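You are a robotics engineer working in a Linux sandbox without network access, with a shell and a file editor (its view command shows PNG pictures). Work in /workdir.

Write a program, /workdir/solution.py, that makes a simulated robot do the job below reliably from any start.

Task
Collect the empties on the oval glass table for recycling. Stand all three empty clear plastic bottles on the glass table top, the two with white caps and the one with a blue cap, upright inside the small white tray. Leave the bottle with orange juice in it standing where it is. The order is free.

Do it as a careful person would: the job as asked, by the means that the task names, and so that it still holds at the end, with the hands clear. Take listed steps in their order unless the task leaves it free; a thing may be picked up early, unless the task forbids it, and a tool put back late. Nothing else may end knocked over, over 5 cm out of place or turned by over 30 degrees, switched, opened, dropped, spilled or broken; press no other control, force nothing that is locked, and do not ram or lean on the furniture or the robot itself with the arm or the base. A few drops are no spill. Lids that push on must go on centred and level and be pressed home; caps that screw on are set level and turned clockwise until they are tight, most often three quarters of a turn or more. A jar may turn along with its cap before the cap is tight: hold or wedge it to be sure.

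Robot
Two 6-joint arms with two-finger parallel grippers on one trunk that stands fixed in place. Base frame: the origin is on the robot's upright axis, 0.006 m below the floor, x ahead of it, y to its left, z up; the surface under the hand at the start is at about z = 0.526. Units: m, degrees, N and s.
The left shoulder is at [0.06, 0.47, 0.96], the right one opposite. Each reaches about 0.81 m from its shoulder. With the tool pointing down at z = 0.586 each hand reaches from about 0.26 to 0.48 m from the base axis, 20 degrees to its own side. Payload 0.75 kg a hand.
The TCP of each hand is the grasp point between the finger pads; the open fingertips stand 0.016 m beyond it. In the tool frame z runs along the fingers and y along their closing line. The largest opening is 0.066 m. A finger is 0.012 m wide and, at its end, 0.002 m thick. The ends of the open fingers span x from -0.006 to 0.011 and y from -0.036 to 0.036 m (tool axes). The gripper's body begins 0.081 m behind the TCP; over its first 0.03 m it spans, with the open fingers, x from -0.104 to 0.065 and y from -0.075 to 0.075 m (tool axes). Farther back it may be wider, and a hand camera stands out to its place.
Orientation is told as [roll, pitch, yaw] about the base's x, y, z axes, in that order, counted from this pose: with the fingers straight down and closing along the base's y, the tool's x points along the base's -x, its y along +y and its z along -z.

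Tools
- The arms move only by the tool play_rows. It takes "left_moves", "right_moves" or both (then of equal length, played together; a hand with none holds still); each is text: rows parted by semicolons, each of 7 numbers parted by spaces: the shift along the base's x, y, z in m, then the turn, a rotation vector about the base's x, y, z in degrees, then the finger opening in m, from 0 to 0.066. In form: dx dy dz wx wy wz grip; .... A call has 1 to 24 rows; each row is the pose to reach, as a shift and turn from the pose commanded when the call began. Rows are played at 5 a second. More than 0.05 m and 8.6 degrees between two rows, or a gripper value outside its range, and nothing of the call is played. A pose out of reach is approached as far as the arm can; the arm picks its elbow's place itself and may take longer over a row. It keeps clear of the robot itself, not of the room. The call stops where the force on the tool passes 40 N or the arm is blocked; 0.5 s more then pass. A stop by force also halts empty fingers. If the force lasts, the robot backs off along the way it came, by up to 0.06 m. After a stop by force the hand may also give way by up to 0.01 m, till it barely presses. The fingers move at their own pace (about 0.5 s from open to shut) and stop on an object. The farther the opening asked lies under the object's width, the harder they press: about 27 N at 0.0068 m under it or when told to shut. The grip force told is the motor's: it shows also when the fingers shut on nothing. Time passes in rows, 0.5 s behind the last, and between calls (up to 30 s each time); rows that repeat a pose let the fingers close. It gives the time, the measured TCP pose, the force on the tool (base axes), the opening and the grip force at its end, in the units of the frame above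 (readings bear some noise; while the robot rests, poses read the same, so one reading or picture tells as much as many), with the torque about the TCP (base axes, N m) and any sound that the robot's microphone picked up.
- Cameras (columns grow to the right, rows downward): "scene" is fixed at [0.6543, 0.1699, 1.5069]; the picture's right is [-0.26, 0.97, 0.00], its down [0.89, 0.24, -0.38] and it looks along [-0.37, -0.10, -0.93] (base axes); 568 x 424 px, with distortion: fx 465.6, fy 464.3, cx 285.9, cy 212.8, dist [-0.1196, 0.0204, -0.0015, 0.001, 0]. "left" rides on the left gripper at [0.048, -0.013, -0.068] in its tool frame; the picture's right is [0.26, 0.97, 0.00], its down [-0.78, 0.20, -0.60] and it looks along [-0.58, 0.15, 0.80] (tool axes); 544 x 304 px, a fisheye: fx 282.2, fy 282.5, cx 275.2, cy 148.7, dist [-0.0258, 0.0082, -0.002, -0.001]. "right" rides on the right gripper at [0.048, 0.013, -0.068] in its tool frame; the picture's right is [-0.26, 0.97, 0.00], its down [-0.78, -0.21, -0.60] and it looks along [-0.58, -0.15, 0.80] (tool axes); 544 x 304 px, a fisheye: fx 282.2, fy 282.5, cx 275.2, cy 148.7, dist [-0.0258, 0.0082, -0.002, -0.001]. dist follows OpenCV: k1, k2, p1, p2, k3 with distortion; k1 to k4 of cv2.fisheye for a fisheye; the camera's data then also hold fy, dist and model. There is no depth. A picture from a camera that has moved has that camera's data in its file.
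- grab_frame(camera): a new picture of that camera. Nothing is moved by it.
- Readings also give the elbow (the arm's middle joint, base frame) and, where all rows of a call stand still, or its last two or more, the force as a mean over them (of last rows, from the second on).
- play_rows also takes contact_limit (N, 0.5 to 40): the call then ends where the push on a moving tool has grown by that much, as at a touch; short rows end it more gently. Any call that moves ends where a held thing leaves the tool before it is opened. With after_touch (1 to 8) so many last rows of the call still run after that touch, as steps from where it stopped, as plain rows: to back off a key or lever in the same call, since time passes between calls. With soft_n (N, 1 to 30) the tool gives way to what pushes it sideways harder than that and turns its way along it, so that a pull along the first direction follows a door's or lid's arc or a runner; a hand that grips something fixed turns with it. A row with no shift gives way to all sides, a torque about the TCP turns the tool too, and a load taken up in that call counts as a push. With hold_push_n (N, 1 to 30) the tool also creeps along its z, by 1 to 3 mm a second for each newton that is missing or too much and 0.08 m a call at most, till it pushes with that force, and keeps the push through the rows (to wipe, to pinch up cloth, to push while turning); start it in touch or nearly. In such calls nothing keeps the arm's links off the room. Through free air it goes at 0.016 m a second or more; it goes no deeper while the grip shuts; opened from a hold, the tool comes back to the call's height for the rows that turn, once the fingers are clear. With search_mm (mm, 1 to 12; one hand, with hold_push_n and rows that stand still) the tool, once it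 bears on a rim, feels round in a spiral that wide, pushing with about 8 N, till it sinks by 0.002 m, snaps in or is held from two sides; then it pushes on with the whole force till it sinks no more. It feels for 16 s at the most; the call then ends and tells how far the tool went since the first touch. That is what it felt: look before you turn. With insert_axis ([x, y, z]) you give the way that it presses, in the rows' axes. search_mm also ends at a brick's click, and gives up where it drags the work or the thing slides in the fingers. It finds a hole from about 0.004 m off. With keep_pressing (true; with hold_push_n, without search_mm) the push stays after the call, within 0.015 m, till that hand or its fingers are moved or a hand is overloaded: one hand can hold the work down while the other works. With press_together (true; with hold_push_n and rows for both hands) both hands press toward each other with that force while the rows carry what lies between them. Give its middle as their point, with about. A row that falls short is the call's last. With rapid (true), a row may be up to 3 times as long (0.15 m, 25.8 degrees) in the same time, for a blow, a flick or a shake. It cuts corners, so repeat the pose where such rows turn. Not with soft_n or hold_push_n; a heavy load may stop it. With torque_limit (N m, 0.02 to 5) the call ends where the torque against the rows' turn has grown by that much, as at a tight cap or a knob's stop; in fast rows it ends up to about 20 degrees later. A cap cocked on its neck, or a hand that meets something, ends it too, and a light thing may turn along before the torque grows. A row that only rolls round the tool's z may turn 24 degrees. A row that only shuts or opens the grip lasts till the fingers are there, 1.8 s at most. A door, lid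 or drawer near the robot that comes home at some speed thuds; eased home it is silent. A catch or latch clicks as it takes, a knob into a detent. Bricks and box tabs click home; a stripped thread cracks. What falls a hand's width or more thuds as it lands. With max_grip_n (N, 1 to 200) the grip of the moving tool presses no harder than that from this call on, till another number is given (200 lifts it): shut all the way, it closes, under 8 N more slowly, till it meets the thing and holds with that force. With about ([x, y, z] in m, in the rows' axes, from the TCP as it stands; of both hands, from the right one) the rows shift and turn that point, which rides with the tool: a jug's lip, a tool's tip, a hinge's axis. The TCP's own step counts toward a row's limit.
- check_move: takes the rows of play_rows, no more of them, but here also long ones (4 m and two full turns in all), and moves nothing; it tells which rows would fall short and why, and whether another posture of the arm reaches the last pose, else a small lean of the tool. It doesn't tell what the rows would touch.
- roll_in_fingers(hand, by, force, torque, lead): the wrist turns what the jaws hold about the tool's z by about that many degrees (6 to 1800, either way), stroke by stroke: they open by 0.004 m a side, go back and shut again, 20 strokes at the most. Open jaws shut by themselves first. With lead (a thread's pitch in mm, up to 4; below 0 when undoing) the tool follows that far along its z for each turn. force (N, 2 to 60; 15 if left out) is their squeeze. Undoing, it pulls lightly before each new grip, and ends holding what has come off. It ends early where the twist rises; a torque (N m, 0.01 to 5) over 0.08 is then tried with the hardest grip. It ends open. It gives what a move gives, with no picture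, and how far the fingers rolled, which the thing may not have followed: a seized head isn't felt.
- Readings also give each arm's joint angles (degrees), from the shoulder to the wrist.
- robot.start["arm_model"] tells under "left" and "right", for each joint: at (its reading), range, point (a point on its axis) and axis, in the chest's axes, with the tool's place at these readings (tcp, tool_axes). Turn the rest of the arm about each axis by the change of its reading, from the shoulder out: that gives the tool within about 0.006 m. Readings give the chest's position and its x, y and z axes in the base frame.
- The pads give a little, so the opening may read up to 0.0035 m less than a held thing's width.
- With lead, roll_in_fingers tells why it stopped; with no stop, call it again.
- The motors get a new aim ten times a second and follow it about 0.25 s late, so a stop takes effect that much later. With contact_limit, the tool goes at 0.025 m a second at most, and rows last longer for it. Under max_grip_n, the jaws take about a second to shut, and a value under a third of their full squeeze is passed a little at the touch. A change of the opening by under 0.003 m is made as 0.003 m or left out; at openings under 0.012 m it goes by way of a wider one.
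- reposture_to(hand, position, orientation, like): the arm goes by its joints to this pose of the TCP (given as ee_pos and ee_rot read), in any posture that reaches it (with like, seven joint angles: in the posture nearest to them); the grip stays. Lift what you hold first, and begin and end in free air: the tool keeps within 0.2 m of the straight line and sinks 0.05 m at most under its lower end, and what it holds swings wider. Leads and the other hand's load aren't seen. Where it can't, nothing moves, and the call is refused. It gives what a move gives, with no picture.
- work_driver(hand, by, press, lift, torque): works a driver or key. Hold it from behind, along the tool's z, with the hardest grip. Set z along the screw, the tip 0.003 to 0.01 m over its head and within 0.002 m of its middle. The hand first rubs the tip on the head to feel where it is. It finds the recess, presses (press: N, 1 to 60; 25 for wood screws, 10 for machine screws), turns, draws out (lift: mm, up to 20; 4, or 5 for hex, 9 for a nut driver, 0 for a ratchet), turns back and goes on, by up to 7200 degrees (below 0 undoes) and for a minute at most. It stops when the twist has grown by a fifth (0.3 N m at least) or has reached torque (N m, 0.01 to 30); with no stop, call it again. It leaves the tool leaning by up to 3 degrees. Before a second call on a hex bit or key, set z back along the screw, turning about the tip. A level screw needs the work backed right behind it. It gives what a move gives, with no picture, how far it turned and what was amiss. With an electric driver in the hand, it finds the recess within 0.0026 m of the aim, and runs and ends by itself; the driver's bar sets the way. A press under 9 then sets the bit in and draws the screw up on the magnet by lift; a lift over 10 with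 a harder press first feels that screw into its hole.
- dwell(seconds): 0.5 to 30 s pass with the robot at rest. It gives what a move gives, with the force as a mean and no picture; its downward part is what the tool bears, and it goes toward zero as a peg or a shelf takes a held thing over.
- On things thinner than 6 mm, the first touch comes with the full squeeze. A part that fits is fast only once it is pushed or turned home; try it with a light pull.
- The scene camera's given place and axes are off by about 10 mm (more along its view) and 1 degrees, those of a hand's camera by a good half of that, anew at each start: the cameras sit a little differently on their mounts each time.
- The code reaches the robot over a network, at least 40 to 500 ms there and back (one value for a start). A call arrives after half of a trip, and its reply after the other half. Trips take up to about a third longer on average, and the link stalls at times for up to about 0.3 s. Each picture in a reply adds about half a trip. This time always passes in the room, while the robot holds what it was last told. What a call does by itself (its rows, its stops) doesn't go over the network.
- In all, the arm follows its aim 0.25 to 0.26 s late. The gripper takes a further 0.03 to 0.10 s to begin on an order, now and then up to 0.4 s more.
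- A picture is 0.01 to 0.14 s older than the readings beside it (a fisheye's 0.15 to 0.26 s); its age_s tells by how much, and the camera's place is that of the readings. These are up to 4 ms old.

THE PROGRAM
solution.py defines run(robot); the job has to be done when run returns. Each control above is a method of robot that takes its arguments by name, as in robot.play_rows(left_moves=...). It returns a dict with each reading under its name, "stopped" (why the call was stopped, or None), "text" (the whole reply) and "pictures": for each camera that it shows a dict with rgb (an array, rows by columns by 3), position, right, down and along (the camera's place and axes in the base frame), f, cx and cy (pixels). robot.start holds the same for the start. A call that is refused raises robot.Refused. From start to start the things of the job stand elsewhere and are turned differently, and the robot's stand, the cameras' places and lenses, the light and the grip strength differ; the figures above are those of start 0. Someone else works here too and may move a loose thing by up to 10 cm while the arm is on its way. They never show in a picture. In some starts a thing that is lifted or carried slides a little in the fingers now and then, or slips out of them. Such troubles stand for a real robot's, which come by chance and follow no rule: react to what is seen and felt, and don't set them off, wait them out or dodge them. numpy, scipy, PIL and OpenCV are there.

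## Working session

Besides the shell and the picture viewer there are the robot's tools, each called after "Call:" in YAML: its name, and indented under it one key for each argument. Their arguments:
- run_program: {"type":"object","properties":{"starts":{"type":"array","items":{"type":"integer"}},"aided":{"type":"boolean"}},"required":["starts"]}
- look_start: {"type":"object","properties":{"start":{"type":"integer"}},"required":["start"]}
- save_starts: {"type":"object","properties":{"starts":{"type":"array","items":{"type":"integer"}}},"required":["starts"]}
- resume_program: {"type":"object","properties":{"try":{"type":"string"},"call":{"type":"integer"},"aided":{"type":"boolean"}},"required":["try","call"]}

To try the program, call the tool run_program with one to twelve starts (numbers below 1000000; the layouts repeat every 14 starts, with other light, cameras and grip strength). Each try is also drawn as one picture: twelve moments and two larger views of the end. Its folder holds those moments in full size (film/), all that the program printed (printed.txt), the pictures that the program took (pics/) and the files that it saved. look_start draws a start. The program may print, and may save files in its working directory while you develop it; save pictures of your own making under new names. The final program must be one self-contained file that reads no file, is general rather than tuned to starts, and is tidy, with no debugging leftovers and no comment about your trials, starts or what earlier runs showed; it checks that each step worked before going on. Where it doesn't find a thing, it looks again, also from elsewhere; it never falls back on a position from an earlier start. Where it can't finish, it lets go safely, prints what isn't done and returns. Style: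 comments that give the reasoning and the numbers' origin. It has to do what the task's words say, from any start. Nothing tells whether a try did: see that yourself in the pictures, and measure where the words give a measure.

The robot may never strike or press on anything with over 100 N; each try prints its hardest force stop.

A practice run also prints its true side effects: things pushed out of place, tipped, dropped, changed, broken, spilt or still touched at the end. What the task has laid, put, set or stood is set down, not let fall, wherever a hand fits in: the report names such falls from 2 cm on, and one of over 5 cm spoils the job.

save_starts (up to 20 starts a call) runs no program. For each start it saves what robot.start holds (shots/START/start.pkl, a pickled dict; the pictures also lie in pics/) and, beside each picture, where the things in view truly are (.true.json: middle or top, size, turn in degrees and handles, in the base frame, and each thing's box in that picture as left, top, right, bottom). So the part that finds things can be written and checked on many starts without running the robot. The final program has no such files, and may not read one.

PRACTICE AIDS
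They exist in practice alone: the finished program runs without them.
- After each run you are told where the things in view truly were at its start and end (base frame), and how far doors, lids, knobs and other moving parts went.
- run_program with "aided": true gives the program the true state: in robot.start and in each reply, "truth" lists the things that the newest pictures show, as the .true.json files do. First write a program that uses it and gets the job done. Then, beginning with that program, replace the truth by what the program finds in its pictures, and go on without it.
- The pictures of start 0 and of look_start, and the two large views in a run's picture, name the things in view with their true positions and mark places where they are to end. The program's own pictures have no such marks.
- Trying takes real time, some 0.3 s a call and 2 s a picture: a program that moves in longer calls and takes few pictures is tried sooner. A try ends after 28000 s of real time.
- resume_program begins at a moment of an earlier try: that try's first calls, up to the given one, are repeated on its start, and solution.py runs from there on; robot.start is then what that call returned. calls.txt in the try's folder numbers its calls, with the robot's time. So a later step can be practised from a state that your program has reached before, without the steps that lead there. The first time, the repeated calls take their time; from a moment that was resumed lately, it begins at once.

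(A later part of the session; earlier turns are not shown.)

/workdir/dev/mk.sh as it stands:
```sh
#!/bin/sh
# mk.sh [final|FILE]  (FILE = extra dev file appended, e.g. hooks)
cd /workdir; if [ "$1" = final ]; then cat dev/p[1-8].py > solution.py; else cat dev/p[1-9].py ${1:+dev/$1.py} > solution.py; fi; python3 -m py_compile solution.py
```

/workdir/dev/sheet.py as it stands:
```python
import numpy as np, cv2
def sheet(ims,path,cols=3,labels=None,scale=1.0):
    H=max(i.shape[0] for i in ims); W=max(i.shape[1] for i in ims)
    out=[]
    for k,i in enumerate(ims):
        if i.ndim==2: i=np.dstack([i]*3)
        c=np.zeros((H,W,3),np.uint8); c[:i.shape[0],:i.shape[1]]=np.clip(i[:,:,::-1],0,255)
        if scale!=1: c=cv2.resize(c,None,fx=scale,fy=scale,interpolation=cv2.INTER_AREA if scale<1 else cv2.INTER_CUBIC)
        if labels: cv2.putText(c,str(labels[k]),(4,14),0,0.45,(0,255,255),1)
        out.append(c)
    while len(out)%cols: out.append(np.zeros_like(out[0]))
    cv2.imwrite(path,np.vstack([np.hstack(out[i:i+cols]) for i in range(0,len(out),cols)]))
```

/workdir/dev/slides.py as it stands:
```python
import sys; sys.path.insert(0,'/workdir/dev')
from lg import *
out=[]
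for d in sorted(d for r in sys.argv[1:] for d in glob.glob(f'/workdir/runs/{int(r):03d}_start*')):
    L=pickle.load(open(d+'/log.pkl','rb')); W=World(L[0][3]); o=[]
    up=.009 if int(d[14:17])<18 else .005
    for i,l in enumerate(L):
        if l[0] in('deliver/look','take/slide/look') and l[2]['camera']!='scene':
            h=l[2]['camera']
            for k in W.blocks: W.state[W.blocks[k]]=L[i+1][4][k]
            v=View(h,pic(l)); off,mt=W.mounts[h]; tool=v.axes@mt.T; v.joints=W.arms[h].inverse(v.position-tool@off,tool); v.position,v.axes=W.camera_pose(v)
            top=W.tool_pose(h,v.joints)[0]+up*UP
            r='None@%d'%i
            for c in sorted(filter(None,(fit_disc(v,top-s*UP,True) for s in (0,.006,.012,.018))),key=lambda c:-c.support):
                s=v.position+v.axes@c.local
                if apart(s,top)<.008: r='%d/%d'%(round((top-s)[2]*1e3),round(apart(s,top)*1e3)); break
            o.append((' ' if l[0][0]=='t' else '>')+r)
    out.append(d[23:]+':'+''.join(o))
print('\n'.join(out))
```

Call:
run_program:
  starts: [683508,346361,792584,440947,841586,745491,976702,884093,790854,710243,958240,598315]

```text
start 683508: the program ran to its end; ended at 186 s after 121 calls; force stops 0; side effects: none; picture: runs/019_start683508/film.png
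truly, at the start (base frame, m): empty water bottle middle [0.416, -0.137, 0.632], turned -160.0 degrees; white tray middle [0.531, 0.211, 0.566], turned 143.0 degrees; empty water bottle middle [0.359, 0.026, 0.632], turned 161.0 degrees; empty water bottle middle [0.397, 0.325, 0.632], turned -69.0 degrees; bottle cap middle [0.359, 0.026, 0.735], turned 161.0 degrees; bottle cap middle [0.397, 0.325, 0.735], turned -69.0 degrees; bottle cap middle [0.416, -0.137, 0.735], turned -160.0 degrees; bottle cap middle [0.235, 0.186, 0.735], turned -166.0 degrees; juice bottle middle [0.235, 0.186, 0.632], turned -166.0 degrees
truly, at the end (base frame, m): empty water bottle middle [0.542, 0.147, 0.637], turned -75.0 degrees; white tray middle [0.531, 0.211, 0.566], turned 143.0 degrees; empty water bottle middle [0.458, 0.213, 0.637], turned -176.0 degrees; empty water bottle middle [0.513, 0.278, 0.637], turned -69.0 degrees
All three empties stand in the tray.

start 346361: the program ran to its end; ended at 196 s after 121 calls; force stops 0; side effects: none; picture: runs/019_start346361/film.png
truly, at the start (base frame, m): empty water bottle middle [0.498, -0.591, 0.632], turned 34.0 degrees; white tray middle [0.637, -0.385, 0.566], turned -43.0 degrees; empty water bottle middle [0.424, -0.505, 0.632], turned 150.0 degrees; empty water bottle middle [0.456, -0.204, 0.632], turned 165.0 degrees; bottle cap middle [0.456, -0.204, 0.735], turned 165.0 degrees; bottle cap middle [0.349, -0.343, 0.735], turned -166.0 degrees; bottle cap middle [0.498, -0.591, 0.735], turned 34.0 degrees; bottle cap middle [0.424, -0.505, 0.735], turned 150.0 degrees
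truly, at the end (base frame, m): empty water bottle middle [0.569, -0.386, 0.637], turned 59.0 degrees; white tray middle [0.637, -0.385, 0.566], turned -43.0 degrees; empty water bottle middle [0.635, -0.452, 0.637], turned 158.0 degrees; empty water bottle middle [0.639, -0.316, 0.637], turned 146.0 degrees
All three empties stand in the tray.

start 792584: the program ran to its end; ended at 200 s after 118 calls; force stops 0; side effects: none; picture: runs/019_start792584/film.png
truly, at the start (base frame, m): empty water bottle middle [0.287, 0.438, 0.626], turned -104.0 degrees; white tray middle [0.273, 0.091, 0.56], turned 98.0 degrees; empty water bottle middle [0.4, 0.268, 0.626], turned 166.0 degrees; empty water bottle middle [0.443, -0.094, 0.626], turned 125.0 degrees; bottle cap middle [0.447, 0.006, 0.729], turned -24.0 degrees; bottle cap middle [0.443, -0.094, 0.729], turned 125.0 degrees; bottle cap middle [0.287, 0.438, 0.729], turned -104.0 degrees; bottle cap middle [0.4, 0.268, 0.729], turned 166.0 degrees; juice bottle middle [0.447, 0.006, 0.626], turned -24.0 degrees; used glass middle [0.181, 0.393, 0.57], turned 6.0 degrees
truly, at the end (base frame, m): empty water bottle middle [0.309, 0.145, 0.631], turned -147.0 degrees; white tray middle [0.273, 0.091, 0.56], turned 98.0 degrees; empty water bottle middle [0.232, 0.041, 0.631], turned 159.0 degrees; empty water bottle middle [0.327, 0.052, 0.631], turned 143.0 degrees
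All three empties stand in the tray.

start 440947: the program ran to its end; ended at 180 s after 121 calls; force stops 0; side effects: none; picture: runs/019_start440947/film.png
truly, at the start (base frame, m): empty water bottle middle [0.432, -0.071, 0.631], turned -35.0 degrees; white tray middle [0.505, 0.151, 0.565], turned -90.0 degrees; empty water bottle middle [0.241, 0.011, 0.631], turned -83.0 degrees; empty water bottle middle [0.306, 0.286, 0.631], turned -33.0 degrees; bottle cap middle [0.241, 0.011, 0.734], turned -83.0 degrees; bottle cap middle [0.432, -0.071, 0.734], turned -35.0 degrees; bottle cap middle [0.213, 0.197, 0.734], turned -170.0 degrees; bottle cap middle [0.306, 0.286, 0.734], turned -33.0 degrees; juice bottle middle [0.213, 0.197, 0.631], turned -170.0 degrees
truly, at the end (base frame, m): empty water bottle middle [0.548, 0.104, 0.636], turned -16.0 degrees; white tray middle [0.505, 0.151, 0.565], turned -90.0 degrees; empty water bottle middle [0.461, 0.201, 0.636], turned -78.0 degrees; empty water bottle middle [0.542, 0.202, 0.636], turned -25.0 degrees
All three empties stand in the tray.

start 841586: the program ran to its end; ended at 180 s after 124 calls; force stops 0; side effects: none; picture: runs/019_start841586/film.png
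truly, at the start (base frame, m): empty water bottle middle [0.504, 0.153, 0.621], turned -147.0 degrees; white tray middle [0.342, 0.106, 0.555], turned -49.0 degrees; empty water bottle middle [0.503, -0.144, 0.621], turned -128.0 degrees; empty water bottle middle [0.254, -0.072, 0.621], turned 67.0 degrees; bottle cap middle [0.329, -0.145, 0.724], turned -79.0 degrees; bottle cap middle [0.504, 0.153, 0.724], turned -147.0 degrees; bottle cap middle [0.503, -0.144, 0.724], turned -128.0 degrees; bottle cap middle [0.254, -0.072, 0.724], turned 67.0 degrees; juice bottle middle [0.329, -0.145, 0.621], turned -79.0 degrees; used glass middle [0.569, 0.365, 0.565], turned -49.0 degrees
truly, at the end (base frame, m): empty water bottle middle [0.411, 0.095, 0.626], turned -158.0 degrees; white tray middle [0.342, 0.106, 0.555], turned -49.0 degrees; empty water bottle middle [0.34, 0.038, 0.626], turned -104.0 degrees; empty water bottle middle [0.276, 0.113, 0.626], turned 49.0 degrees
All three empties stand in the tray.

start 745491: the program ran to its end; ended at 191 s after 119 calls; force stops 0; side effects: none; picture: runs/019_start745491/film.png
truly, at the start (base frame, m): empty water bottle middle [0.352, 0.153, 0.628], turned 178.0 degrees; white tray middle [0.307, -0.046, 0.562], turned -2.0 degrees; empty water bottle middle [0.473, -0.075, 0.628], turned 166.0 degrees; empty water bottle middle [0.348, -0.218, 0.628], turned 88.0 degrees; bottle cap middle [0.352, 0.153, 0.731], turned 178.0 degrees; bottle cap middle [0.481, -0.227, 0.731], turned -32.0 degrees; bottle cap middle [0.348, -0.218, 0.731], turned 88.0 degrees; bottle cap middle [0.473, -0.075, 0.731], turned 166.0 degrees; juice bottle middle [0.481, -0.227, 0.628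], turned -32.0 degrees; used glass middle [0.274, 0.291, 0.572], turned -2.0 degrees
truly, at the end (base frame, m): empty water bottle middle [0.257, 0.002, 0.633], turned -171.0 degrees; white tray middle [0.307, -0.046, 0.562], turned -2.0 degrees; empty water bottle middle [0.358, -0.089, 0.633], turned 175.0 degrees; empty water bottle middle [0.255, -0.092, 0.633], turned 94.0 degrees
All three empties stand in the tray.

start 976702: the program ran to its end; ended at 191 s after 123 calls; force stops 0; side effects: none; picture: runs/019_start976702/film.png
truly, at the start (base frame, m): empty water bottle middle [0.407, -0.166, 0.636], turned -14.0 degrees; white tray middle [0.536, 0.068, 0.569], turned -142.0 degrees; empty water bottle middle [0.321, -0.064, 0.636], turned 2.0 degrees; empty water bottle middle [0.384, 0.157, 0.636], turned 62.0 degrees; bottle cap middle [0.407, -0.166, 0.739], turned -14.0 degrees; bottle cap middle [0.384, 0.157, 0.739], turned 62.0 degrees; bottle cap middle [0.321, -0.064, 0.739], turned 2.0 degrees; bottle cap middle [0.286, 0.094, 0.739], turned -172.0 degrees; juice bottle middle [0.286, 0.094, 0.636], turned -172.0 degrees; crumpled tissue middle [0.587, -0.436, 0.541]; used glass middle [0.673, -0.034, 0.58], turned -142.0 degrees; pack of surface wipes middle [0.739, -0.402, 0.556], turned -127.0 degrees
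truly, at the end (base frame, m): empty water bottle middle [0.529, 0.008, 0.641], turned 50.0 degrees; white tray middle [0.536, 0.068, 0.569], turned -142.0 degrees; empty water bottle middle [0.549, 0.135, 0.641], turned 31.0 degrees; empty water bottle middle [0.467, 0.073, 0.641], turned 62.0 degrees
All three empties stand in the tray.

start 884093: the program ran to its end; ended at 157 s after 112 calls; force stops 0; side effects: none; picture: runs/019_start884093/film.png
truly, at the start (base frame, m): empty water bottle middle [0.509, 0.67, 0.624], turned -81.0 degrees; white tray middle [0.337, 0.525, 0.558], turned -95.0 degrees; empty water bottle middle [0.566, 0.476, 0.624], turned 111.0 degrees; empty water bottle middle [0.427, 0.268, 0.624], turned 96.0 degrees; bottle cap middle [0.427, 0.268, 0.727], turned 96.0 degrees; bottle cap middle [0.543, 0.365, 0.727], turned -28.0 degrees; bottle cap middle [0.566, 0.476, 0.727], turned 111.0 degrees; juice bottle middle [0.543, 0.365, 0.624], turned -28.0 degrees; bottle cap middle [0.509, 0.67, 0.727], turned -81.0 degrees
truly, at the end (base frame, m): empty water bottle middle [0.292, 0.575, 0.629], turned -81.0 degrees; white tray middle [0.337, 0.525, 0.558], turned -95.0 degrees; empty water bottle middle [0.384, 0.57, 0.629], turned 127.0 degrees; empty water bottle middle [0.369, 0.471, 0.629], turned 126.0 degrees; bottle cap middle [0.292, 0.575, 0.732], turned -81.0 degrees; bottle cap middle [0.384, 0.57, 0.732], turned 127.0 degrees; bottle cap middle [0.369, 0.471, 0.732], turned 126.0 degrees
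All three empties stand in the tray.

start 790854: the program ran to its end; ended at 194 s after 125 calls; force stops 0; side effects: none; picture: runs/019_start790854/film.png
truly, at the start (base frame, m): empty water bottle middle [0.289, -0.254, 0.624], turned 50.0 degrees; white tray middle [0.518, -0.104, 0.557], turned -4.0 degrees; empty water bottle middle [0.315, -0.039, 0.624], turned 86.0 degrees; empty water bottle middle [0.373, 0.058, 0.624], turned -177.0 degrees; bottle cap middle [0.373, 0.058, 0.727], turned -177.0 degrees; bottle cap middle [0.289, -0.254, 0.727], turned 50.0 degrees; bottle cap middle [0.284, 0.075, 0.727], turned 156.0 degrees; bottle cap middle [0.315, -0.039, 0.727], turned 86.0 degrees; juice bottle middle [0.284, 0.075, 0.624], turned 156.0 degrees; used glass middle [0.553, -0.344, 0.567], turned -174.0 degrees
truly, at the end (base frame, m): empty water bottle middle [0.465, -0.144, 0.629], turned 46.0 degrees; white tray middle [0.518, -0.104, 0.557], turned -4.0 degrees; empty water bottle middle [0.473, -0.055, 0.629], turned 72.0 degrees; empty water bottle middle [0.568, -0.15, 0.629], turned 155.0 degrees
All three empties stand in the tray.

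start 710243: the program ran to its end; ended at 196 s after 117 calls; force stops 0; side effects: none; picture: runs/019_start710243/film.png
truly, at the start (base frame, m): empty water bottle middle [0.555, -0.516, 0.62], turned 90.0 degrees; white tray middle [0.597, -0.168, 0.553], turned 58.0 degrees; empty water bottle middle [0.348, -0.407, 0.62], turned -24.0 degrees; empty water bottle middle [0.355, -0.088, 0.62], turned -65.0 degrees; bottle cap middle [0.355, -0.088, 0.723], turned -65.0 degrees; bottle cap middle [0.348, -0.407, 0.723], turned -24.0 degrees; bottle cap middle [0.314, -0.2, 0.723], turned -163.0 degrees; bottle cap middle [0.555, -0.516, 0.723], turned 90.0 degrees; juice bottle middle [0.314, -0.2, 0.62], turned -163.0 degrees
truly, at the end (base frame, m): empty water bottle middle [0.582, -0.103, 0.625], turned 114.0 degrees; white tray middle [0.597, -0.168, 0.553], turned 58.0 degrees; empty water bottle middle [0.531, -0.188, 0.625], turned -5.0 degrees; empty water bottle middle [0.601, -0.234, 0.625], turned -94.0 degrees
All three empties stand in the tray.

start 958240: the program ran to its end; ended at 191 s after 115 calls; force stops 0; side effects: none; picture: runs/019_start958240/film.png
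truly, at the start (base frame, m): empty water bottle middle [0.467, 0.565, 0.63], turned 70.0 degrees; white tray middle [0.384, 0.358, 0.563], turned 38.0 degrees; empty water bottle middle [0.589, 0.482, 0.63], turned 117.0 degrees; empty water bottle middle [0.479, 0.201, 0.63], turned -25.0 degrees; bottle cap middle [0.479, 0.201, 0.733], turned -25.0 degrees; bottle cap middle [0.467, 0.565, 0.733], turned 70.0 degrees; bottle cap middle [0.589, 0.482, 0.733], turned 117.0 degrees; bottle cap middle [0.609, 0.303, 0.733], turned 12.0 degrees; used glass middle [0.141, 0.485, 0.573], turned 42.0 degrees; juice bottle middle [0.609, 0.303, 0.63], turned 12.0 degrees
truly, at the end (base frame, m): empty water bottle middle [0.447, 0.352, 0.635], turned 40.0 degrees; white tray middle [0.384, 0.358, 0.563], turned 38.0 degrees; empty water bottle middle [0.388, 0.423, 0.635], turned 107.0 degrees; empty water bottle middle [0.364, 0.296, 0.635], turned -23.0 degrees; bottle cap middle [0.388, 0.423, 0.738], turned 107.0 degrees
All three empties stand in the tray.

start 598315: the program ran to its end; ended at 173 s after 116 calls; force stops 0; side effects: none; picture: runs/019_start598315/film.png
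truly, at the start (base frame, m): empty water bottle middle [0.549, -0.641, 0.622], turned -43.0 degrees; white tray middle [0.605, -0.274, 0.556], turned 43.0 degrees; empty water bottle middle [0.375, -0.46, 0.622], turned 14.0 degrees; empty water bottle middle [0.38, -0.152, 0.622], turned -86.0 degrees; bottle cap middle [0.38, -0.152, 0.725], turned -86.0 degrees; bottle cap middle [0.339, -0.29, 0.725], turned -168.0 degrees; juice bottle middle [0.339, -0.29, 0.622], turned -168.0 degrees; bottle cap middle [0.375, -0.46, 0.725], turned 14.0 degrees
truly, at the end (base frame, m): empty water bottle middle [0.597, -0.34, 0.627], turned -10.0 degrees; white tray middle [0.605, -0.274, 0.556], turned 43.0 degrees; empty water bottle middle [0.538, -0.277, 0.627], turned 34.0 degrees; empty water bottle middle [0.615, -0.208, 0.627], turned -105.0 degrees
All three empties stand in the tray.
```

Call:
run_program:
  starts: [318211,420013]

```text
start 318211: the program ran to its end; ended at 207 s after 133 calls; force stops 0; side effects: none; picture: runs/020_start318211/film.png
truly, at the start (base frame, m): empty water bottle middle [0.352, 0.153, 0.628], turned 178.0 degrees; white tray middle [0.307, -0.046, 0.562], turned -2.0 degrees; empty water bottle middle [0.473, -0.075, 0.628], turned 166.0 degrees; empty water bottle middle [0.348, -0.218, 0.628], turned 88.0 degrees; bottle cap middle [0.352, 0.153, 0.731], turned 178.0 degrees; bottle cap middle [0.481, -0.227, 0.731], turned -32.0 degrees; bottle cap middle [0.348, -0.218, 0.731], turned 88.0 degrees; bottle cap middle [0.473, -0.075, 0.731], turned 166.0 degrees; juice bottle middle [0.481, -0.227, 0.628], turned -32.0 degrees; used glass middle [0.274, 0.291, 0.572], turned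 -2.0 degrees
truly, at the end (base frame, m): empty water bottle middle [0.359, -0.008, 0.633], turned 168.0 degrees; white tray middle [0.307, -0.046, 0.562], turned -2.0 degrees; empty water bottle middle [0.358, -0.091, 0.633], turned 174.0 degrees; empty water bottle middle [0.257, 0.001, 0.633], turned 84.0 degrees
All three empties stand in the tray.

start 420013: the program ran to its end; ended at 206 s after 125 calls; force stops 0; side effects: none; picture: runs/020_start420013/film.png
truly, at the start (base frame, m): empty water bottle middle [0.357, -0.179, 0.619], turned -48.0 degrees; white tray middle [0.537, -0.052, 0.552], turned 0.0 degrees; empty water bottle middle [0.309, 0.005, 0.619], turned 18.0 degrees; empty water bottle middle [0.408, 0.22, 0.619], turned -71.0 degrees; bottle cap middle [0.357, -0.179, 0.722], turned -48.0 degrees; bottle cap middle [0.408, 0.22, 0.722], turned -71.0 degrees; bottle cap middle [0.298, 0.16, 0.722], turned 156.0 degrees; bottle cap middle [0.309, 0.005, 0.722], turned 18.0 degrees; used glass middle [0.566, -0.247, 0.562], turned -174.0 degrees; juice bottle middle [0.298, 0.16, 0.619], turned 156.0 degrees
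truly, at the end (base frame, m): empty water bottle middle [0.489, -0.096, 0.624], turned -51.0 degrees; white tray middle [0.537, -0.052, 0.552], turned 0.0 degrees; empty water bottle middle [0.589, -0.091, 0.624], turned 20.0 degrees; empty water bottle middle [0.482, -0.009, 0.624], turned -24.0 degrees
All three empties stand in the tray.
```

```bash
cd /workdir; python3 dev/slides.py 19; ls runs | cut -c1-3 | uniq -c | tr '\n' ' '; echo; for r in 5 6 7 8 9 10 11 13 14; do python3 dev/dist.py $r 2>&1 | tail -8 | cut -c1-260; done
```

```text
346361: 0/2>0/2 1/1>1/1 0/2>0/2
440947: 1/1>1/2 -2/1>-3/1 0/1>0/0
598315: 0/1>0/0 -1/1>-2/1 0/1>0/2
683508: 0/2>0/1 None@54>None@58>None@63 -2/0>-3/1
710243: 1/3>1/3 3/1>3/2 -1/1>-1/1
745491: -3/2>-2/2 0/2>1/2 1/1>2/1
790854: -1/1>-1/1 2/1>2/1 -1/2>-2/1
792584: 1/0>1/0 0/1>0/0 0/1>0/1
841586: 1/1>1/1 2/1>2/1 -1/2>-1/2
884093: 2/1>1/1 3/0>3/1 0/1>0/1
958240: 2/0>2/0 1/2>0/2 2/1>2/1
976702: 0/2>-1/1 -1/4>-1/3 2/1>2/1
      1 002       4 003      12 004       1 005       3 008       4 009       2 010       8 011       8 012      12 013      12 014       6 015       6 016      12 017       6 018      12 019       2 020 
Traceback (most recent call last):
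  File "/workdir/dev/dist.py", line 7, in <module>
    if 'left_ee_pos' not in r: continue
       ^^^^^^^^^^^^^^^^^^^^^^
TypeError: argument of type 'float' is not iterable
008_start15  | 128 deliver/carry slid 5 tilt 1 | 160 take/straight slid 5 tilt 0
011_start23  | 93 deliver/carry slid -4 tilt 1
013_start20001  | 20 deliver/carry slid -5 tilt 0
013_start456797  | 54 take/straight slid 14 tilt 0
013_start61119  | 23 deliver/carry slid -5 tilt 0
013_start73340  | 94 take/straight stopped in row 7 (right hand): the held thing left the tool;
013_start88871  | 18 take/straight slid 10 tilt 1
014_start5001  | 104 deliver/carry slid 5 tilt 2
```

```bash
cd /workdir; python3 dev/lg.py 19 683508 48 70 | cut -c1-170; python3 dev/slides.py 20; sed -n 1,60p dev/lg.py
```

```text
48 take/look left [('b', 0.42, -0.138)] [0.535 0.211 0.92 ]
49 take/settle/straight l [ 0.42  -0.138  0.743] [-5.4, -45.2, -51.7] [0.7, 1.7, 4.2] 0.0659  
50 take/settle/straight l [ 0.42  -0.136  0.734] [-5.1, -43.9, -51.9] [-14.1, 23.9, 8.0] 0.0659  
51 take/look left [] [0.535 0.211 0.92 ]
52 take/set_fingers l [ 0.419 -0.137  0.735] [-5.6, -43.9, -51.4] [2.8, -5.1, 2.6] 0.0302  
53 take/straight l [ 0.422 -0.141  0.853] [-5.1, -43.4, -52.1] [-1.2, 1.3, -9.1] 0.0302  
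54 take/slide/look left [] [0.535 0.211 0.92 ]
55 deliver/look scene [('j', 0.24, 0.185), ('w', 0.516, 0.278), ('w', 0.363, 0.025)] [0.535 0.211 0.92 ]
56 deliver/carry l [0.544 0.15  0.861] [-2.4, -46.3, 32.3] [-14.8, 15.0, 2.1] 0.0302  
57 deliver/look scene [('w', 0.363, 0.025), ('w', 0.516, 0.278)] [0.535 0.211 0.92 ]
58 deliver/look left [('w', 0.516, 0.278)] [0.535 0.211 0.92 ]
59 deliver/carry l [ 0.422 -0.134  0.854] [-7.0, -42.3, -49.7] [-15.3, 24.8, 1.8] 0.0302  
60 deliver/look scene [('j', 0.24, 0.185), ('w', 0.516, 0.278), ('w', 0.363, 0.025)] [0.535 0.211 0.92 ]
61 deliver/carry l [0.541 0.145 0.868] [-1.9, -46.2, 31.2] [-14.2, 16.4, 1.4] 0.0302  
62 deliver/look scene [('w', 0.363, 0.025), ('w', 0.516, 0.278)] [0.535 0.211 0.92 ]
63 deliver/look left [('w', 0.516, 0.278)] [0.535 0.211 0.92 ]
64 deliver/set_down/settle/straight l [0.547 0.151 0.779] [-4.7, -45.4, 35.0] [-14.7, 13.2, 6.1] 0.0302  
65 deliver/set_down/settle/straight l [0.546 0.147 0.779] [-4.5, -45.2, 33.9] [-3.7, 5.3, -5.8] 0.0302  
66 deliver/set_down/settle/straight l [0.544 0.148 0.777] [-4.1, -45.0, 33.6] [14.3, -17.0, -9.4] 0.0302  
67 deliver/set_down/straight l [0.544 0.151 0.762] [-3.6, -45.1, 33.2] [-10.7, 9.5, 7.2] 0.0302  
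68 deliver/set_down/touch_down l [0.544 0.151 0.758] [-3.4, -45.1, 33.1] [-12.9, 13.1, 7.0] 0.0302  
69 deliver/set_down/touch_down l [0.544 0.151 0.757] [-3.4, -45.1, 33.1] [-13.3, 12.0, 6.8] 0.0302  
318211: 1/1>1/1 -4/1>-3/2 -3/0>-4/0
420013: -1/1>-2/0 -2/1>-1/2 0/1>0/1
"""lib: load(run,start) -> log [(stack,method,kwargs,reply,state)];  CLI: lg.py RUN START [from to] prints calls; lg.py RUN START pics i j k -> my/a.png"""
import pickle,sys,glob,time,json; sys.path.insert(0,'/workdir/dev')
exec(''.join(open(f).read() for f in sorted(glob.glob('/workdir/dev/p[1-8].py'))))
from sheet import *
cv2.setNumThreads(1); np.set_printoptions(precision=3,suppress=True,linewidth=170)
def load(run,s): return pickle.load(open(glob.glob(f'/workdir/runs/{int(run):03d}_start{s}/log.pkl')[0],'rb'))
def pic(l): return l[3]['pictures'][l[2]['camera']]
def replay(L,upto):
    """World as it was before call `upto`; also returns a function that observes call i"""
    W=World(L[0][3])
    def obs(i):
        last=[l[3] for l in L[:i] if 'left_ee_pos' in l[3]][-1]; h=L[i][2]['camera']
        return W.observe(h,pic(L[i]),h in HANDS and last[h+'_width']>.065,[W.tool_pose(k,W.arms[k].inverse(*read_pose(last,k)))[0]-d*UP for k in HANDS if .012<last[k+'_width']<.04 for d in np.linspace(0,.216,8)])
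    for i in range(upto):
        if L[i][1]=='grab_frame': obs(i)
    return W,obs
def show(L,i):
    t,m,kw,r,st=L[i]
    if m=='grab_frame':
        n=L[min(i+1,len(L)-1)][4]; k=sum(l[1]=='grab_frame' for l in L[:i+1])
        print(i,t,kw['camera'],[(b[0][0],*np.round(b[1],3).tolist()) for b in n['bottles'] if b[2]==k],n.get('tray',np.zeros(3))[:3])
    elif m=='play_rows':
        h=[k for k in kw if 'moves' in k][0][:-6]; print(i,t,h[0],np.array(r[h+'_ee_pos']),r[h+'_ee_rot'],r[h+'_force'],r[h+'_width'],r['stopped'] or '','SHORT' if 'short by' in r['text'] else '')
    else: print(i,t,m,r['text'][:60] if m!='start' else '')
if __name__=='__main__':
    L=load(*sys.argv[1:3]); a=sys.argv[3:]
    if a[:1]==['pics']: sheet([pic(L[int(i)])['rgb'] for i in a[1:]],'/workdir/my/a.png',3,a[1:],0.7)
    else:
        for i in range(*(map(int,a) if a else [len(L)])): show(L,i)
```

```bash
cd /workdir; python3 dev/lg.py 19 683508 pics 48 51 54 57 58 63
```

```text
(no output)
```

View /workdir/my/a.png

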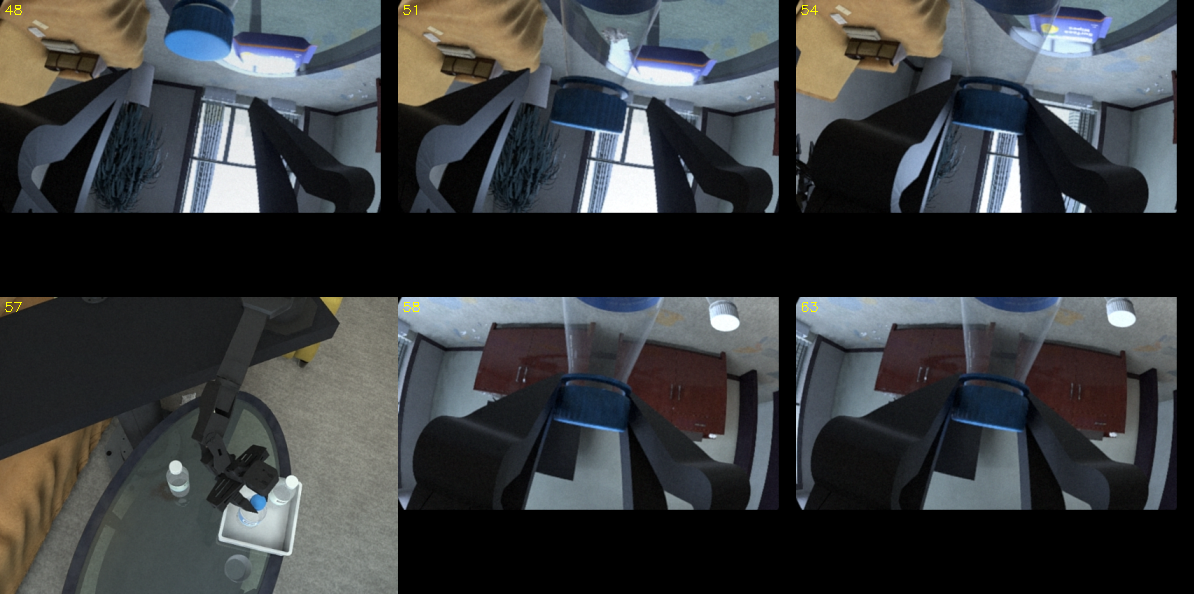

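```bash
cd /workdir; sh dev/mk.sh final; wc -l solution.py; awk 'length>120{print FILENAME": "FNR": "length}' solution.py; python3 -m pyflakes solution.py 2>&1 | head; grep -n -i -E "pickle|open\(|truth|debug|trial|start [0-9]|run [0-9]|earlier|TODO|print\(" solution.py; python3 - <<'EOF'
import ast,re
s=open('/workdir/solution.py').read(); t=ast.parse(s)
names=set()
for n in ast.walk(t):
    if isinstance(n,(ast.FunctionDef,ast.ClassDef)): names.add(n.name)
    elif isinstance(n,ast.Name) and isinstance(n.ctx,ast.Store): names.add(n.id)
    elif isinstance(n,ast.Attribute) and isinstance(n.ctx,ast.Store): names.add(n.attr)
    elif isinstance(n,ast.alias): names.add(n.asname or n.name)
print('once only:',[n for n in names if len(re.findall(r'\b'+re.escape(n)+r'\b',s))==1])
EOF
```

```text
1255 solution.py
python3.13: No module named pyflakes
1253:            print(f"Looking again: {setback}")
1254:    print("All three empties stand in the tray." if standing >= 3 else
once only: ['run', '__getitem__']
```

Call:
run_program:
  starts: [138612,883035,539210,823943,977524,340497,707438,159577,938580,255913,215874,453119]

```text
start 138612: the program ran to its end; ended at 188 s after 124 calls; force stops 0; side effects: none; picture: runs/021_start138612/film.png
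truly, at the start (base frame, m): empty water bottle middle [0.302, -0.133, 0.636], turned 86.0 degrees; white tray middle [0.495, -0.18, 0.57], turned 3.0 degrees; empty water bottle middle [0.285, 0.005, 0.636], turned -106.0 degrees; empty water bottle middle [0.431, 0.074, 0.636], turned -90.0 degrees; bottle cap middle [0.431, 0.074, 0.739], turned -90.0 degrees; bottle cap middle [0.302, -0.133, 0.739], turned 86.0 degrees; bottle cap middle [0.313, 0.096, 0.739], turned 146.0 degrees; bottle cap middle [0.285, 0.005, 0.739], turned -106.0 degrees; juice bottle middle [0.313, 0.096, 0.636], turned 146.0 degrees; used glass middle [0.499, -0.427, 0.58], turned 176.0 degrees
truly, at the end (base frame, m): empty water bottle middle [0.548, -0.219, 0.641], turned 59.0 degrees; white tray middle [0.495, -0.18, 0.57], turned 3.0 degrees; empty water bottle middle [0.447, -0.228, 0.641], turned -139.0 degrees; empty water bottle middle [0.541, -0.128, 0.641], turned -109.0 degrees
All three empties stand in the tray.

start 883035: the program ran to its end; ended at 244 s after 125 calls; force stops 0; side effects: none; picture: runs/021_start883035/film.png
truly, at the start (base frame, m): empty water bottle middle [0.357, -0.179, 0.619], turned -48.0 degrees; white tray middle [0.537, -0.052, 0.552], turned 0.0 degrees; empty water bottle middle [0.309, 0.005, 0.619], turned 18.0 degrees; empty water bottle middle [0.408, 0.22, 0.619], turned -71.0 degrees; bottle cap middle [0.408, 0.22, 0.722], turned -71.0 degrees; bottle cap middle [0.357, -0.179, 0.722], turned -48.0 degrees; bottle cap middle [0.298, 0.16, 0.722], turned 156.0 degrees; bottle cap middle [0.309, 0.005, 0.722], turned 18.0 degrees; juice bottle middle [0.298, 0.16, 0.619], turned 156.0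 degrees; used glass middle [0.566, -0.247, 0.562], turned -174.0 degrees
truly, at the end (base frame, m): empty water bottle middle [0.483, -0.101, 0.624], turned -52.0 degrees; white tray middle [0.537, -0.052, 0.552], turned 0.0 degrees; empty water bottle middle [0.588, -0.097, 0.624], turned 21.0 degrees; empty water bottle middle [0.484, -0.007, 0.624], turned -39.0 degrees
All three empties stand in the tray.

start 539210: the program ran to its end; ended at 241 s after 161 calls; force stops 0; side effects: none; picture: runs/021_start539210/film.png
truly, at the start (base frame, m): empty water bottle middle [0.416, -0.137, 0.632], turned -160.0 degrees; white tray middle [0.531, 0.211, 0.566], turned 143.0 degrees; empty water bottle middle [0.359, 0.026, 0.632], turned 161.0 degrees; empty water bottle middle [0.397, 0.325, 0.632], turned -69.0 degrees; bottle cap middle [0.397, 0.325, 0.735], turned -69.0 degrees; bottle cap middle [0.235, 0.186, 0.735], turned -166.0 degrees; bottle cap middle [0.359, 0.026, 0.735], turned 161.0 degrees; bottle cap middle [0.416, -0.137, 0.735], turned -160.0 degrees; juice bottle middle [0.235, 0.186, 0.632], turned -166.0 degrees; used glass middle [0.65, 0.079, 0.576], turned -136.0 degrees
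truly, at the end (base frame, m): empty water bottle middle [0.547, 0.141, 0.637], turned -74.0 degrees; white tray middle [0.531, 0.211, 0.566], turned 143.0 degrees; empty water bottle middle [0.465, 0.206, 0.637], turned -176.0 degrees; empty water bottle middle [0.516, 0.278, 0.637], turned -70.0 degrees
Looking again: the cap has slid to the fingertips
All three empties stand in the tray.

start 823943: the program ran to its end; ended at 190 s after 114 calls; force stops 0; side effects: none; picture: runs/021_start823943/film.png
truly, at the start (base frame, m): empty water bottle middle [0.498, -0.591, 0.632], turned 34.0 degrees; white tray middle [0.637, -0.385, 0.566], turned -43.0 degrees; empty water bottle middle [0.424, -0.505, 0.632], turned 150.0 degrees; empty water bottle middle [0.456, -0.204, 0.632], turned 165.0 degrees; bottle cap middle [0.456, -0.204, 0.735], turned 165.0 degrees; bottle cap middle [0.349, -0.343, 0.735], turned -166.0 degrees; bottle cap middle [0.498, -0.591, 0.735], turned 34.0 degrees; bottle cap middle [0.424, -0.505, 0.735], turned 150.0 degrees; juice bottle middle [0.349, -0.343, 0.632], turned -166.0 degrees
truly, at the end (base frame, m): empty water bottle middle [0.565, -0.385, 0.637], turned 58.0 degrees; white tray middle [0.637, -0.385, 0.566], turned -43.0 degrees; empty water bottle middle [0.641, -0.451, 0.637], turned 157.0 degrees; empty water bottle middle [0.629, -0.318, 0.637], turned 146.0 degrees
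All three empties stand in the tray.

start 977524: the program ran to its end; ended at 179 s after 119 calls; force stops 0; side effects: none; picture: runs/021_start977524/film.png
truly, at the start (base frame, m): empty water bottle middle [0.287, 0.438, 0.626], turned -104.0 degrees; white tray middle [0.273, 0.091, 0.56], turned 98.0 degrees; empty water bottle middle [0.4, 0.268, 0.626], turned 166.0 degrees; empty water bottle middle [0.443, -0.094, 0.626], turned 125.0 degrees; bottle cap middle [0.287, 0.438, 0.729], turned -104.0 degrees; bottle cap middle [0.4, 0.268, 0.729], turned 166.0 degrees; bottle cap middle [0.447, 0.006, 0.729], turned -24.0 degrees; bottle cap middle [0.443, -0.094, 0.729], turned 125.0 degrees; juice bottle middle [0.447, 0.006, 0.626], turned -24.0 degrees; used glass middle [0.181, 0.393, 0.57], turned 6.0 degrees
truly, at the end (base frame, m): empty water bottle middle [0.329, 0.043, 0.631], turned -153.0 degrees; white tray middle [0.273, 0.091, 0.56], turned 98.0 degrees; empty water bottle middle [0.302, 0.152, 0.631], turned 144.0 degrees; empty water bottle middle [0.236, 0.032, 0.631], turned -134.0 degrees
All three empties stand in the tray.

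start 340497: the program ran to its end; ended at 171 s after 118 calls; force stops 0; side effects: none; picture: runs/021_start340497/film.png
truly, at the start (base frame, m): empty water bottle middle [0.432, -0.071, 0.631], turned -35.0 degrees; white tray middle [0.505, 0.151, 0.565], turned -90.0 degrees; empty water bottle middle [0.241, 0.011, 0.631], turned -83.0 degrees; empty water bottle middle [0.306, 0.286, 0.631], turned -33.0 degrees; bottle cap middle [0.241, 0.011, 0.734], turned -83.0 degrees; bottle cap middle [0.306, 0.286, 0.734], turned -33.0 degrees; bottle cap middle [0.432, -0.071, 0.734], turned -35.0 degrees; bottle cap middle [0.213, 0.197, 0.734], turned -170.0 degrees; juice bottle middle [0.213, 0.197, 0.631], turned -170.0 degrees
truly, at the end (base frame, m): empty water bottle middle [0.546, 0.105, 0.636], turned -17.0 degrees; white tray middle [0.505, 0.151, 0.565], turned -90.0 degrees; empty water bottle middle [0.457, 0.204, 0.636], turned -79.0 degrees; empty water bottle middle [0.545, 0.203, 0.636], turned -25.0 degrees
All three empties stand in the tray.

start 707438: the program ran to its end; ended at 196 s after 121 calls; force stops 0; side effects: none; picture: runs/021_start707438/film.png
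truly, at the start (base frame, m): empty water bottle middle [0.504, 0.153, 0.621], turned -147.0 degrees; white tray middle [0.342, 0.106, 0.555], turned -49.0 degrees; empty water bottle middle [0.503, -0.144, 0.621], turned -128.0 degrees; empty water bottle middle [0.254, -0.073, 0.621], turned 67.0 degrees; bottle cap middle [0.329, -0.145, 0.724], turned -79.0 degrees; bottle cap middle [0.503, -0.144, 0.724], turned -128.0 degrees; bottle cap middle [0.254, -0.073, 0.724], turned 67.0 degrees; bottle cap middle [0.504, 0.153, 0.724], turned -147.0 degrees; juice bottle middle [0.329, -0.145, 0.621], turned -79.0 degrees; used glass middle [0.569, 0.365, 0.565], turned -49.0 degrees
truly, at the end (base frame, m): empty water bottle middle [0.405, 0.098, 0.626], turned -158.0 degrees; white tray middle [0.342, 0.106, 0.555], turned -49.0 degrees; empty water bottle middle [0.34, 0.032, 0.626], turned -103.0 degrees; empty water bottle middle [0.274, 0.117, 0.626], turned 48.0 degrees
All three empties stand in the tray.

start 159577: the program ran to its end; ended at 194 s after 127 calls; force stops 0; side effects: none; picture: runs/021_start159577/film.png
truly, at the start (base frame, m): empty water bottle middle [0.352, 0.153, 0.628], turned 178.0 degrees; white tray middle [0.307, -0.046, 0.562], turned -2.0 degrees; empty water bottle middle [0.473, -0.075, 0.628], turned 166.0 degrees; empty water bottle middle [0.348, -0.218, 0.628], turned 88.0 degrees; bottle cap middle [0.481, -0.227, 0.731], turned -32.0 degrees; bottle cap middle [0.352, 0.153, 0.731], turned 178.0 degrees; bottle cap middle [0.348, -0.218, 0.731], turned 88.0 degrees; bottle cap middle [0.473, -0.075, 0.731], turned 166.0 degrees; juice bottle middle [0.481, -0.227, 0.628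], turned -32.0 degrees; used glass middle [0.274, 0.291, 0.572], turned -2.0 degrees
truly, at the end (base frame, m): empty water bottle middle [0.359, -0.009, 0.633], turned 168.0 degrees; white tray middle [0.307, -0.046, 0.562], turned -2.0 degrees; empty water bottle middle [0.354, -0.092, 0.633], turned 175.0 degrees; empty water bottle middle [0.253, -0.002, 0.633], turned 83.0 degrees
All three empties stand in the tray.

start 938580: the program ran to its end; ended at 184 s after 128 calls; force stops 0; side effects: none; picture: runs/021_start938580/film.png
truly, at the start (base frame, m): empty water bottle middle [0.407, -0.166, 0.636], turned -14.0 degrees; white tray middle [0.536, 0.068, 0.569], turned -142.0 degrees; empty water bottle middle [0.321, -0.064, 0.636], turned 2.0 degrees; empty water bottle middle [0.384, 0.157, 0.636], turned 62.0 degrees; bottle cap middle [0.407, -0.166, 0.739], turned -14.0 degrees; bottle cap middle [0.384, 0.157, 0.739], turned 62.0 degrees; bottle cap middle [0.321, -0.064, 0.739], turned 2.0 degrees; bottle cap middle [0.286, 0.094, 0.739], turned -172.0 degrees; juice bottle middle [0.286, 0.094, 0.636], turned -172.0 degrees; used glass middle [0.673, -0.034, 0.58], turned -142.0 degrees; crumpled tissue middle [0.587, -0.436, 0.541]
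truly, at the end (base frame, m): empty water bottle middle [0.525, 0.004, 0.641], turned 35.0 degrees; white tray middle [0.536, 0.068, 0.569], turned -142.0 degrees; empty water bottle middle [0.549, 0.13, 0.641], turned 32.0 degrees; empty water bottle middle [0.467, 0.074, 0.641], turned 62.0 degrees
All three empties stand in the tray.

start 255913: the program ran to its end; ended at 164 s after 111 calls; force stops 0; side effects: none; picture: runs/021_start255913/film.png
truly, at the start (base frame, m): empty water bottle middle [0.509, 0.67, 0.624], turned -81.0 degrees; white tray middle [0.337, 0.525, 0.558], turned -95.0 degrees; empty water bottle middle [0.566, 0.476, 0.624], turned 111.0 degrees; empty water bottle middle [0.427, 0.268, 0.624], turned 96.0 degrees; bottle cap middle [0.427, 0.268, 0.727], turned 96.0 degrees; used glass middle [0.303, 0.773, 0.568], turned 2.0 degrees; bottle cap middle [0.509, 0.67, 0.727], turned -81.0 degrees; bottle cap middle [0.543, 0.365, 0.727], turned -28.0 degrees
truly, at the end (base frame, m): empty water bottle middle [0.286, 0.573, 0.629], turned -80.0 degrees; white tray middle [0.337, 0.525, 0.558], turned -95.0 degrees; empty water bottle middle [0.38, 0.567, 0.629], turned 127.0 degrees; empty water bottle middle [0.375, 0.471, 0.629], turned 125.0 degrees; bottle cap middle [0.286, 0.573, 0.732], turned -80.0 degrees; bottle cap middle [0.38, 0.567, 0.732], turned 127.0 degrees; bottle cap middle [0.375, 0.471, 0.732], turned 125.0 degrees
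All three empties stand in the tray.

start 215874: the program ran to its end; ended at 183 s after 128 calls; force stops 0; side effects: none; picture: runs/021_start215874/film.png
truly, at the start (base frame, m): empty water bottle middle [0.289, -0.254, 0.624], turned 50.0 degrees; white tray middle [0.518, -0.104, 0.557], turned -4.0 degrees; empty water bottle middle [0.315, -0.039, 0.624], turned 86.0 degrees; empty water bottle middle [0.373, 0.058, 0.624], turned -177.0 degrees; bottle cap middle [0.284, 0.075, 0.727], turned 156.0 degrees; bottle cap middle [0.373, 0.058, 0.727], turned -177.0 degrees; bottle cap middle [0.315, -0.039, 0.727], turned 86.0 degrees; bottle cap middle [0.289, -0.254, 0.727], turned 50.0 degrees; juice bottle middle [0.284, 0.075, 0.624], turned 156.0 degrees; used glass middle [0.553, -0.344, 0.567], turned -174.0 degrees
truly, at the end (base frame, m): empty water bottle middle [0.466, -0.142, 0.629], turned 45.0 degrees; white tray middle [0.518, -0.104, 0.557], turned -4.0 degrees; empty water bottle middle [0.474, -0.055, 0.629], turned 72.0 degrees; empty water bottle middle [0.562, -0.153, 0.629], turned 156.0 degrees
All three empties stand in the tray.

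start 453119: the program ran to its end; ended at 181 s after 122 calls; force stops 0; side effects: none; picture: runs/021_start453119/film.png
truly, at the start (base frame, m): empty water bottle middle [0.555, -0.516, 0.62], turned 90.0 degrees; white tray middle [0.597, -0.168, 0.553], turned 58.0 degrees; empty water bottle middle [0.348, -0.407, 0.62], turned -24.0 degrees; empty water bottle middle [0.355, -0.088, 0.62], turned -65.0 degrees; bottle cap middle [0.355, -0.088, 0.723], turned -65.0 degrees; bottle cap middle [0.348, -0.407, 0.723], turned -24.0 degrees; bottle cap middle [0.314, -0.2, 0.723], turned -163.0 degrees; bottle cap middle [0.555, -0.516, 0.723], turned 90.0 degrees; juice bottle middle [0.314, -0.2, 0.62], turned -163.0 degrees
truly, at the end (base frame, m): empty water bottle middle [0.607, -0.235, 0.625], turned 118.0 degrees; white tray middle [0.597, -0.168, 0.553], turned 58.0 degrees; empty water bottle middle [0.53, -0.188, 0.625], turned -6.0 degrees; empty water bottle middle [0.587, -0.102, 0.625], turned -37.0 degrees
All three empties stand in the tray.
```

```bash
cd /workdir; cp solution.py dev/final_021.py; ls runs/021_start539210 runs/021_start539210/pics | head -120 | tr '\n' ' '; sed -n 1,200p runs/021_start539210/calls.txt | cut -c1-70 | grep -n -v "play_rows" | head -70
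```

```text
runs/021_start539210: calls.txt film film.png pics printed.txt solution.py  runs/021_start539210/pics: 000_left.json 000_left.png 000_right.json 000_right.png 000_scene.json 000_scene.png 005_scene.json 005_scene.png 008_left.json 008_left.png 010_left.json 010_left.png 013_left.json 013_left.png 016_left.json 016_left.png 018_left.json 018_left.png 023_left.json 023_left.png 024_scene.json 024_scene.png 026_scene.json 026_scene.png 027_left.json 027_left.png 046_left.json 046_left.png 050_scene.json 050_scene.png 053_left.json 053_left.png 055_left.json 055_left.png 058_left.json 058_left.png 061_left.json 061_left.png 063_left.json 063_left.png 067_left.json 067_left.png 095_left.json 095_left.png 100_scene.json 100_scene.png 102_left.json 102_left.png 105_left.json 105_left.png 107_left.json 107_left.png 110_left.json 110_left.png 115_left.json 115_left.png 118_left.json 118_left.png 119_scene.json 119_scene.png 121_scene.json 121_scene.png 122_left.json 122_left.png 142_left.json 142_left.png 147_scene.json 147_scene.png 149_left.json 149_left.png 151_left.json 151_left.png 154_left.json 154_left.png 157_left.json 157_left.png 159_left.json 159_left.png 163_left.json 163_left.png 164_scene.json 164_scene.png 166_scene.json 166_scene.png 167_left.json 167_left.png 184_left.json 184_left.png 188_scene.json 188_scene.png 4:4 11.1 s grab_frame
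6:6 18.1 s grab_frame
8:8 21.2 s grab_frame
10:10 24.5 s grab_frame
11:11 25.2 s check_move
13:13 27.0 s grab_frame
15:15 29.4 s grab_frame
18:18 34.9 s grab_frame
19:19 35.6 s grab_frame
21:21 39.2 s grab_frame
22:22 40.3 s grab_frame
38:38 57.8 s grab_frame
41:41 66.0 s grab_frame
43:43 72.2 s grab_frame
45:45 76.0 s grab_frame
47:47 78.4 s grab_frame
48:48 78.9 s check_move
50:50 81.0 s grab_frame
52:52 83.0 s grab_frame
55:55 88.2 s grab_frame
78:78 113.2 s grab_frame
82:82 125.3 s grab_frame
84:84 131.4 s grab_frame
86:86 135.2 s grab_frame
88:88 137.6 s grab_frame
89:89 138.1 s check_move
91:91 140.2 s grab_frame
95:95 145.0 s grab_frame
98:98 150.3 s grab_frame
99:99 150.8 s grab_frame
101:101 156.5 s grab_frame
102:102 157.6 s grab_frame
120:120 176.6 s grab_frame
124:124 186.3 s grab_frame
126:126 192.3 s grab_frame
128:128 195.7 s grab_frame
130:130 198.1 s grab_frame
131:131 198.8 s check_move
133:133 200.7 s grab_frame
135:135 203.1 s grab_frame
138:138 208.8 s grab_frame
139:139 209.5 s grab_frame
141:141 213.9 s grab_frame
142:142 215.0 s grab_frame
158:158 233.2 s grab_frame
161:161 241.3 s grab_frame
```

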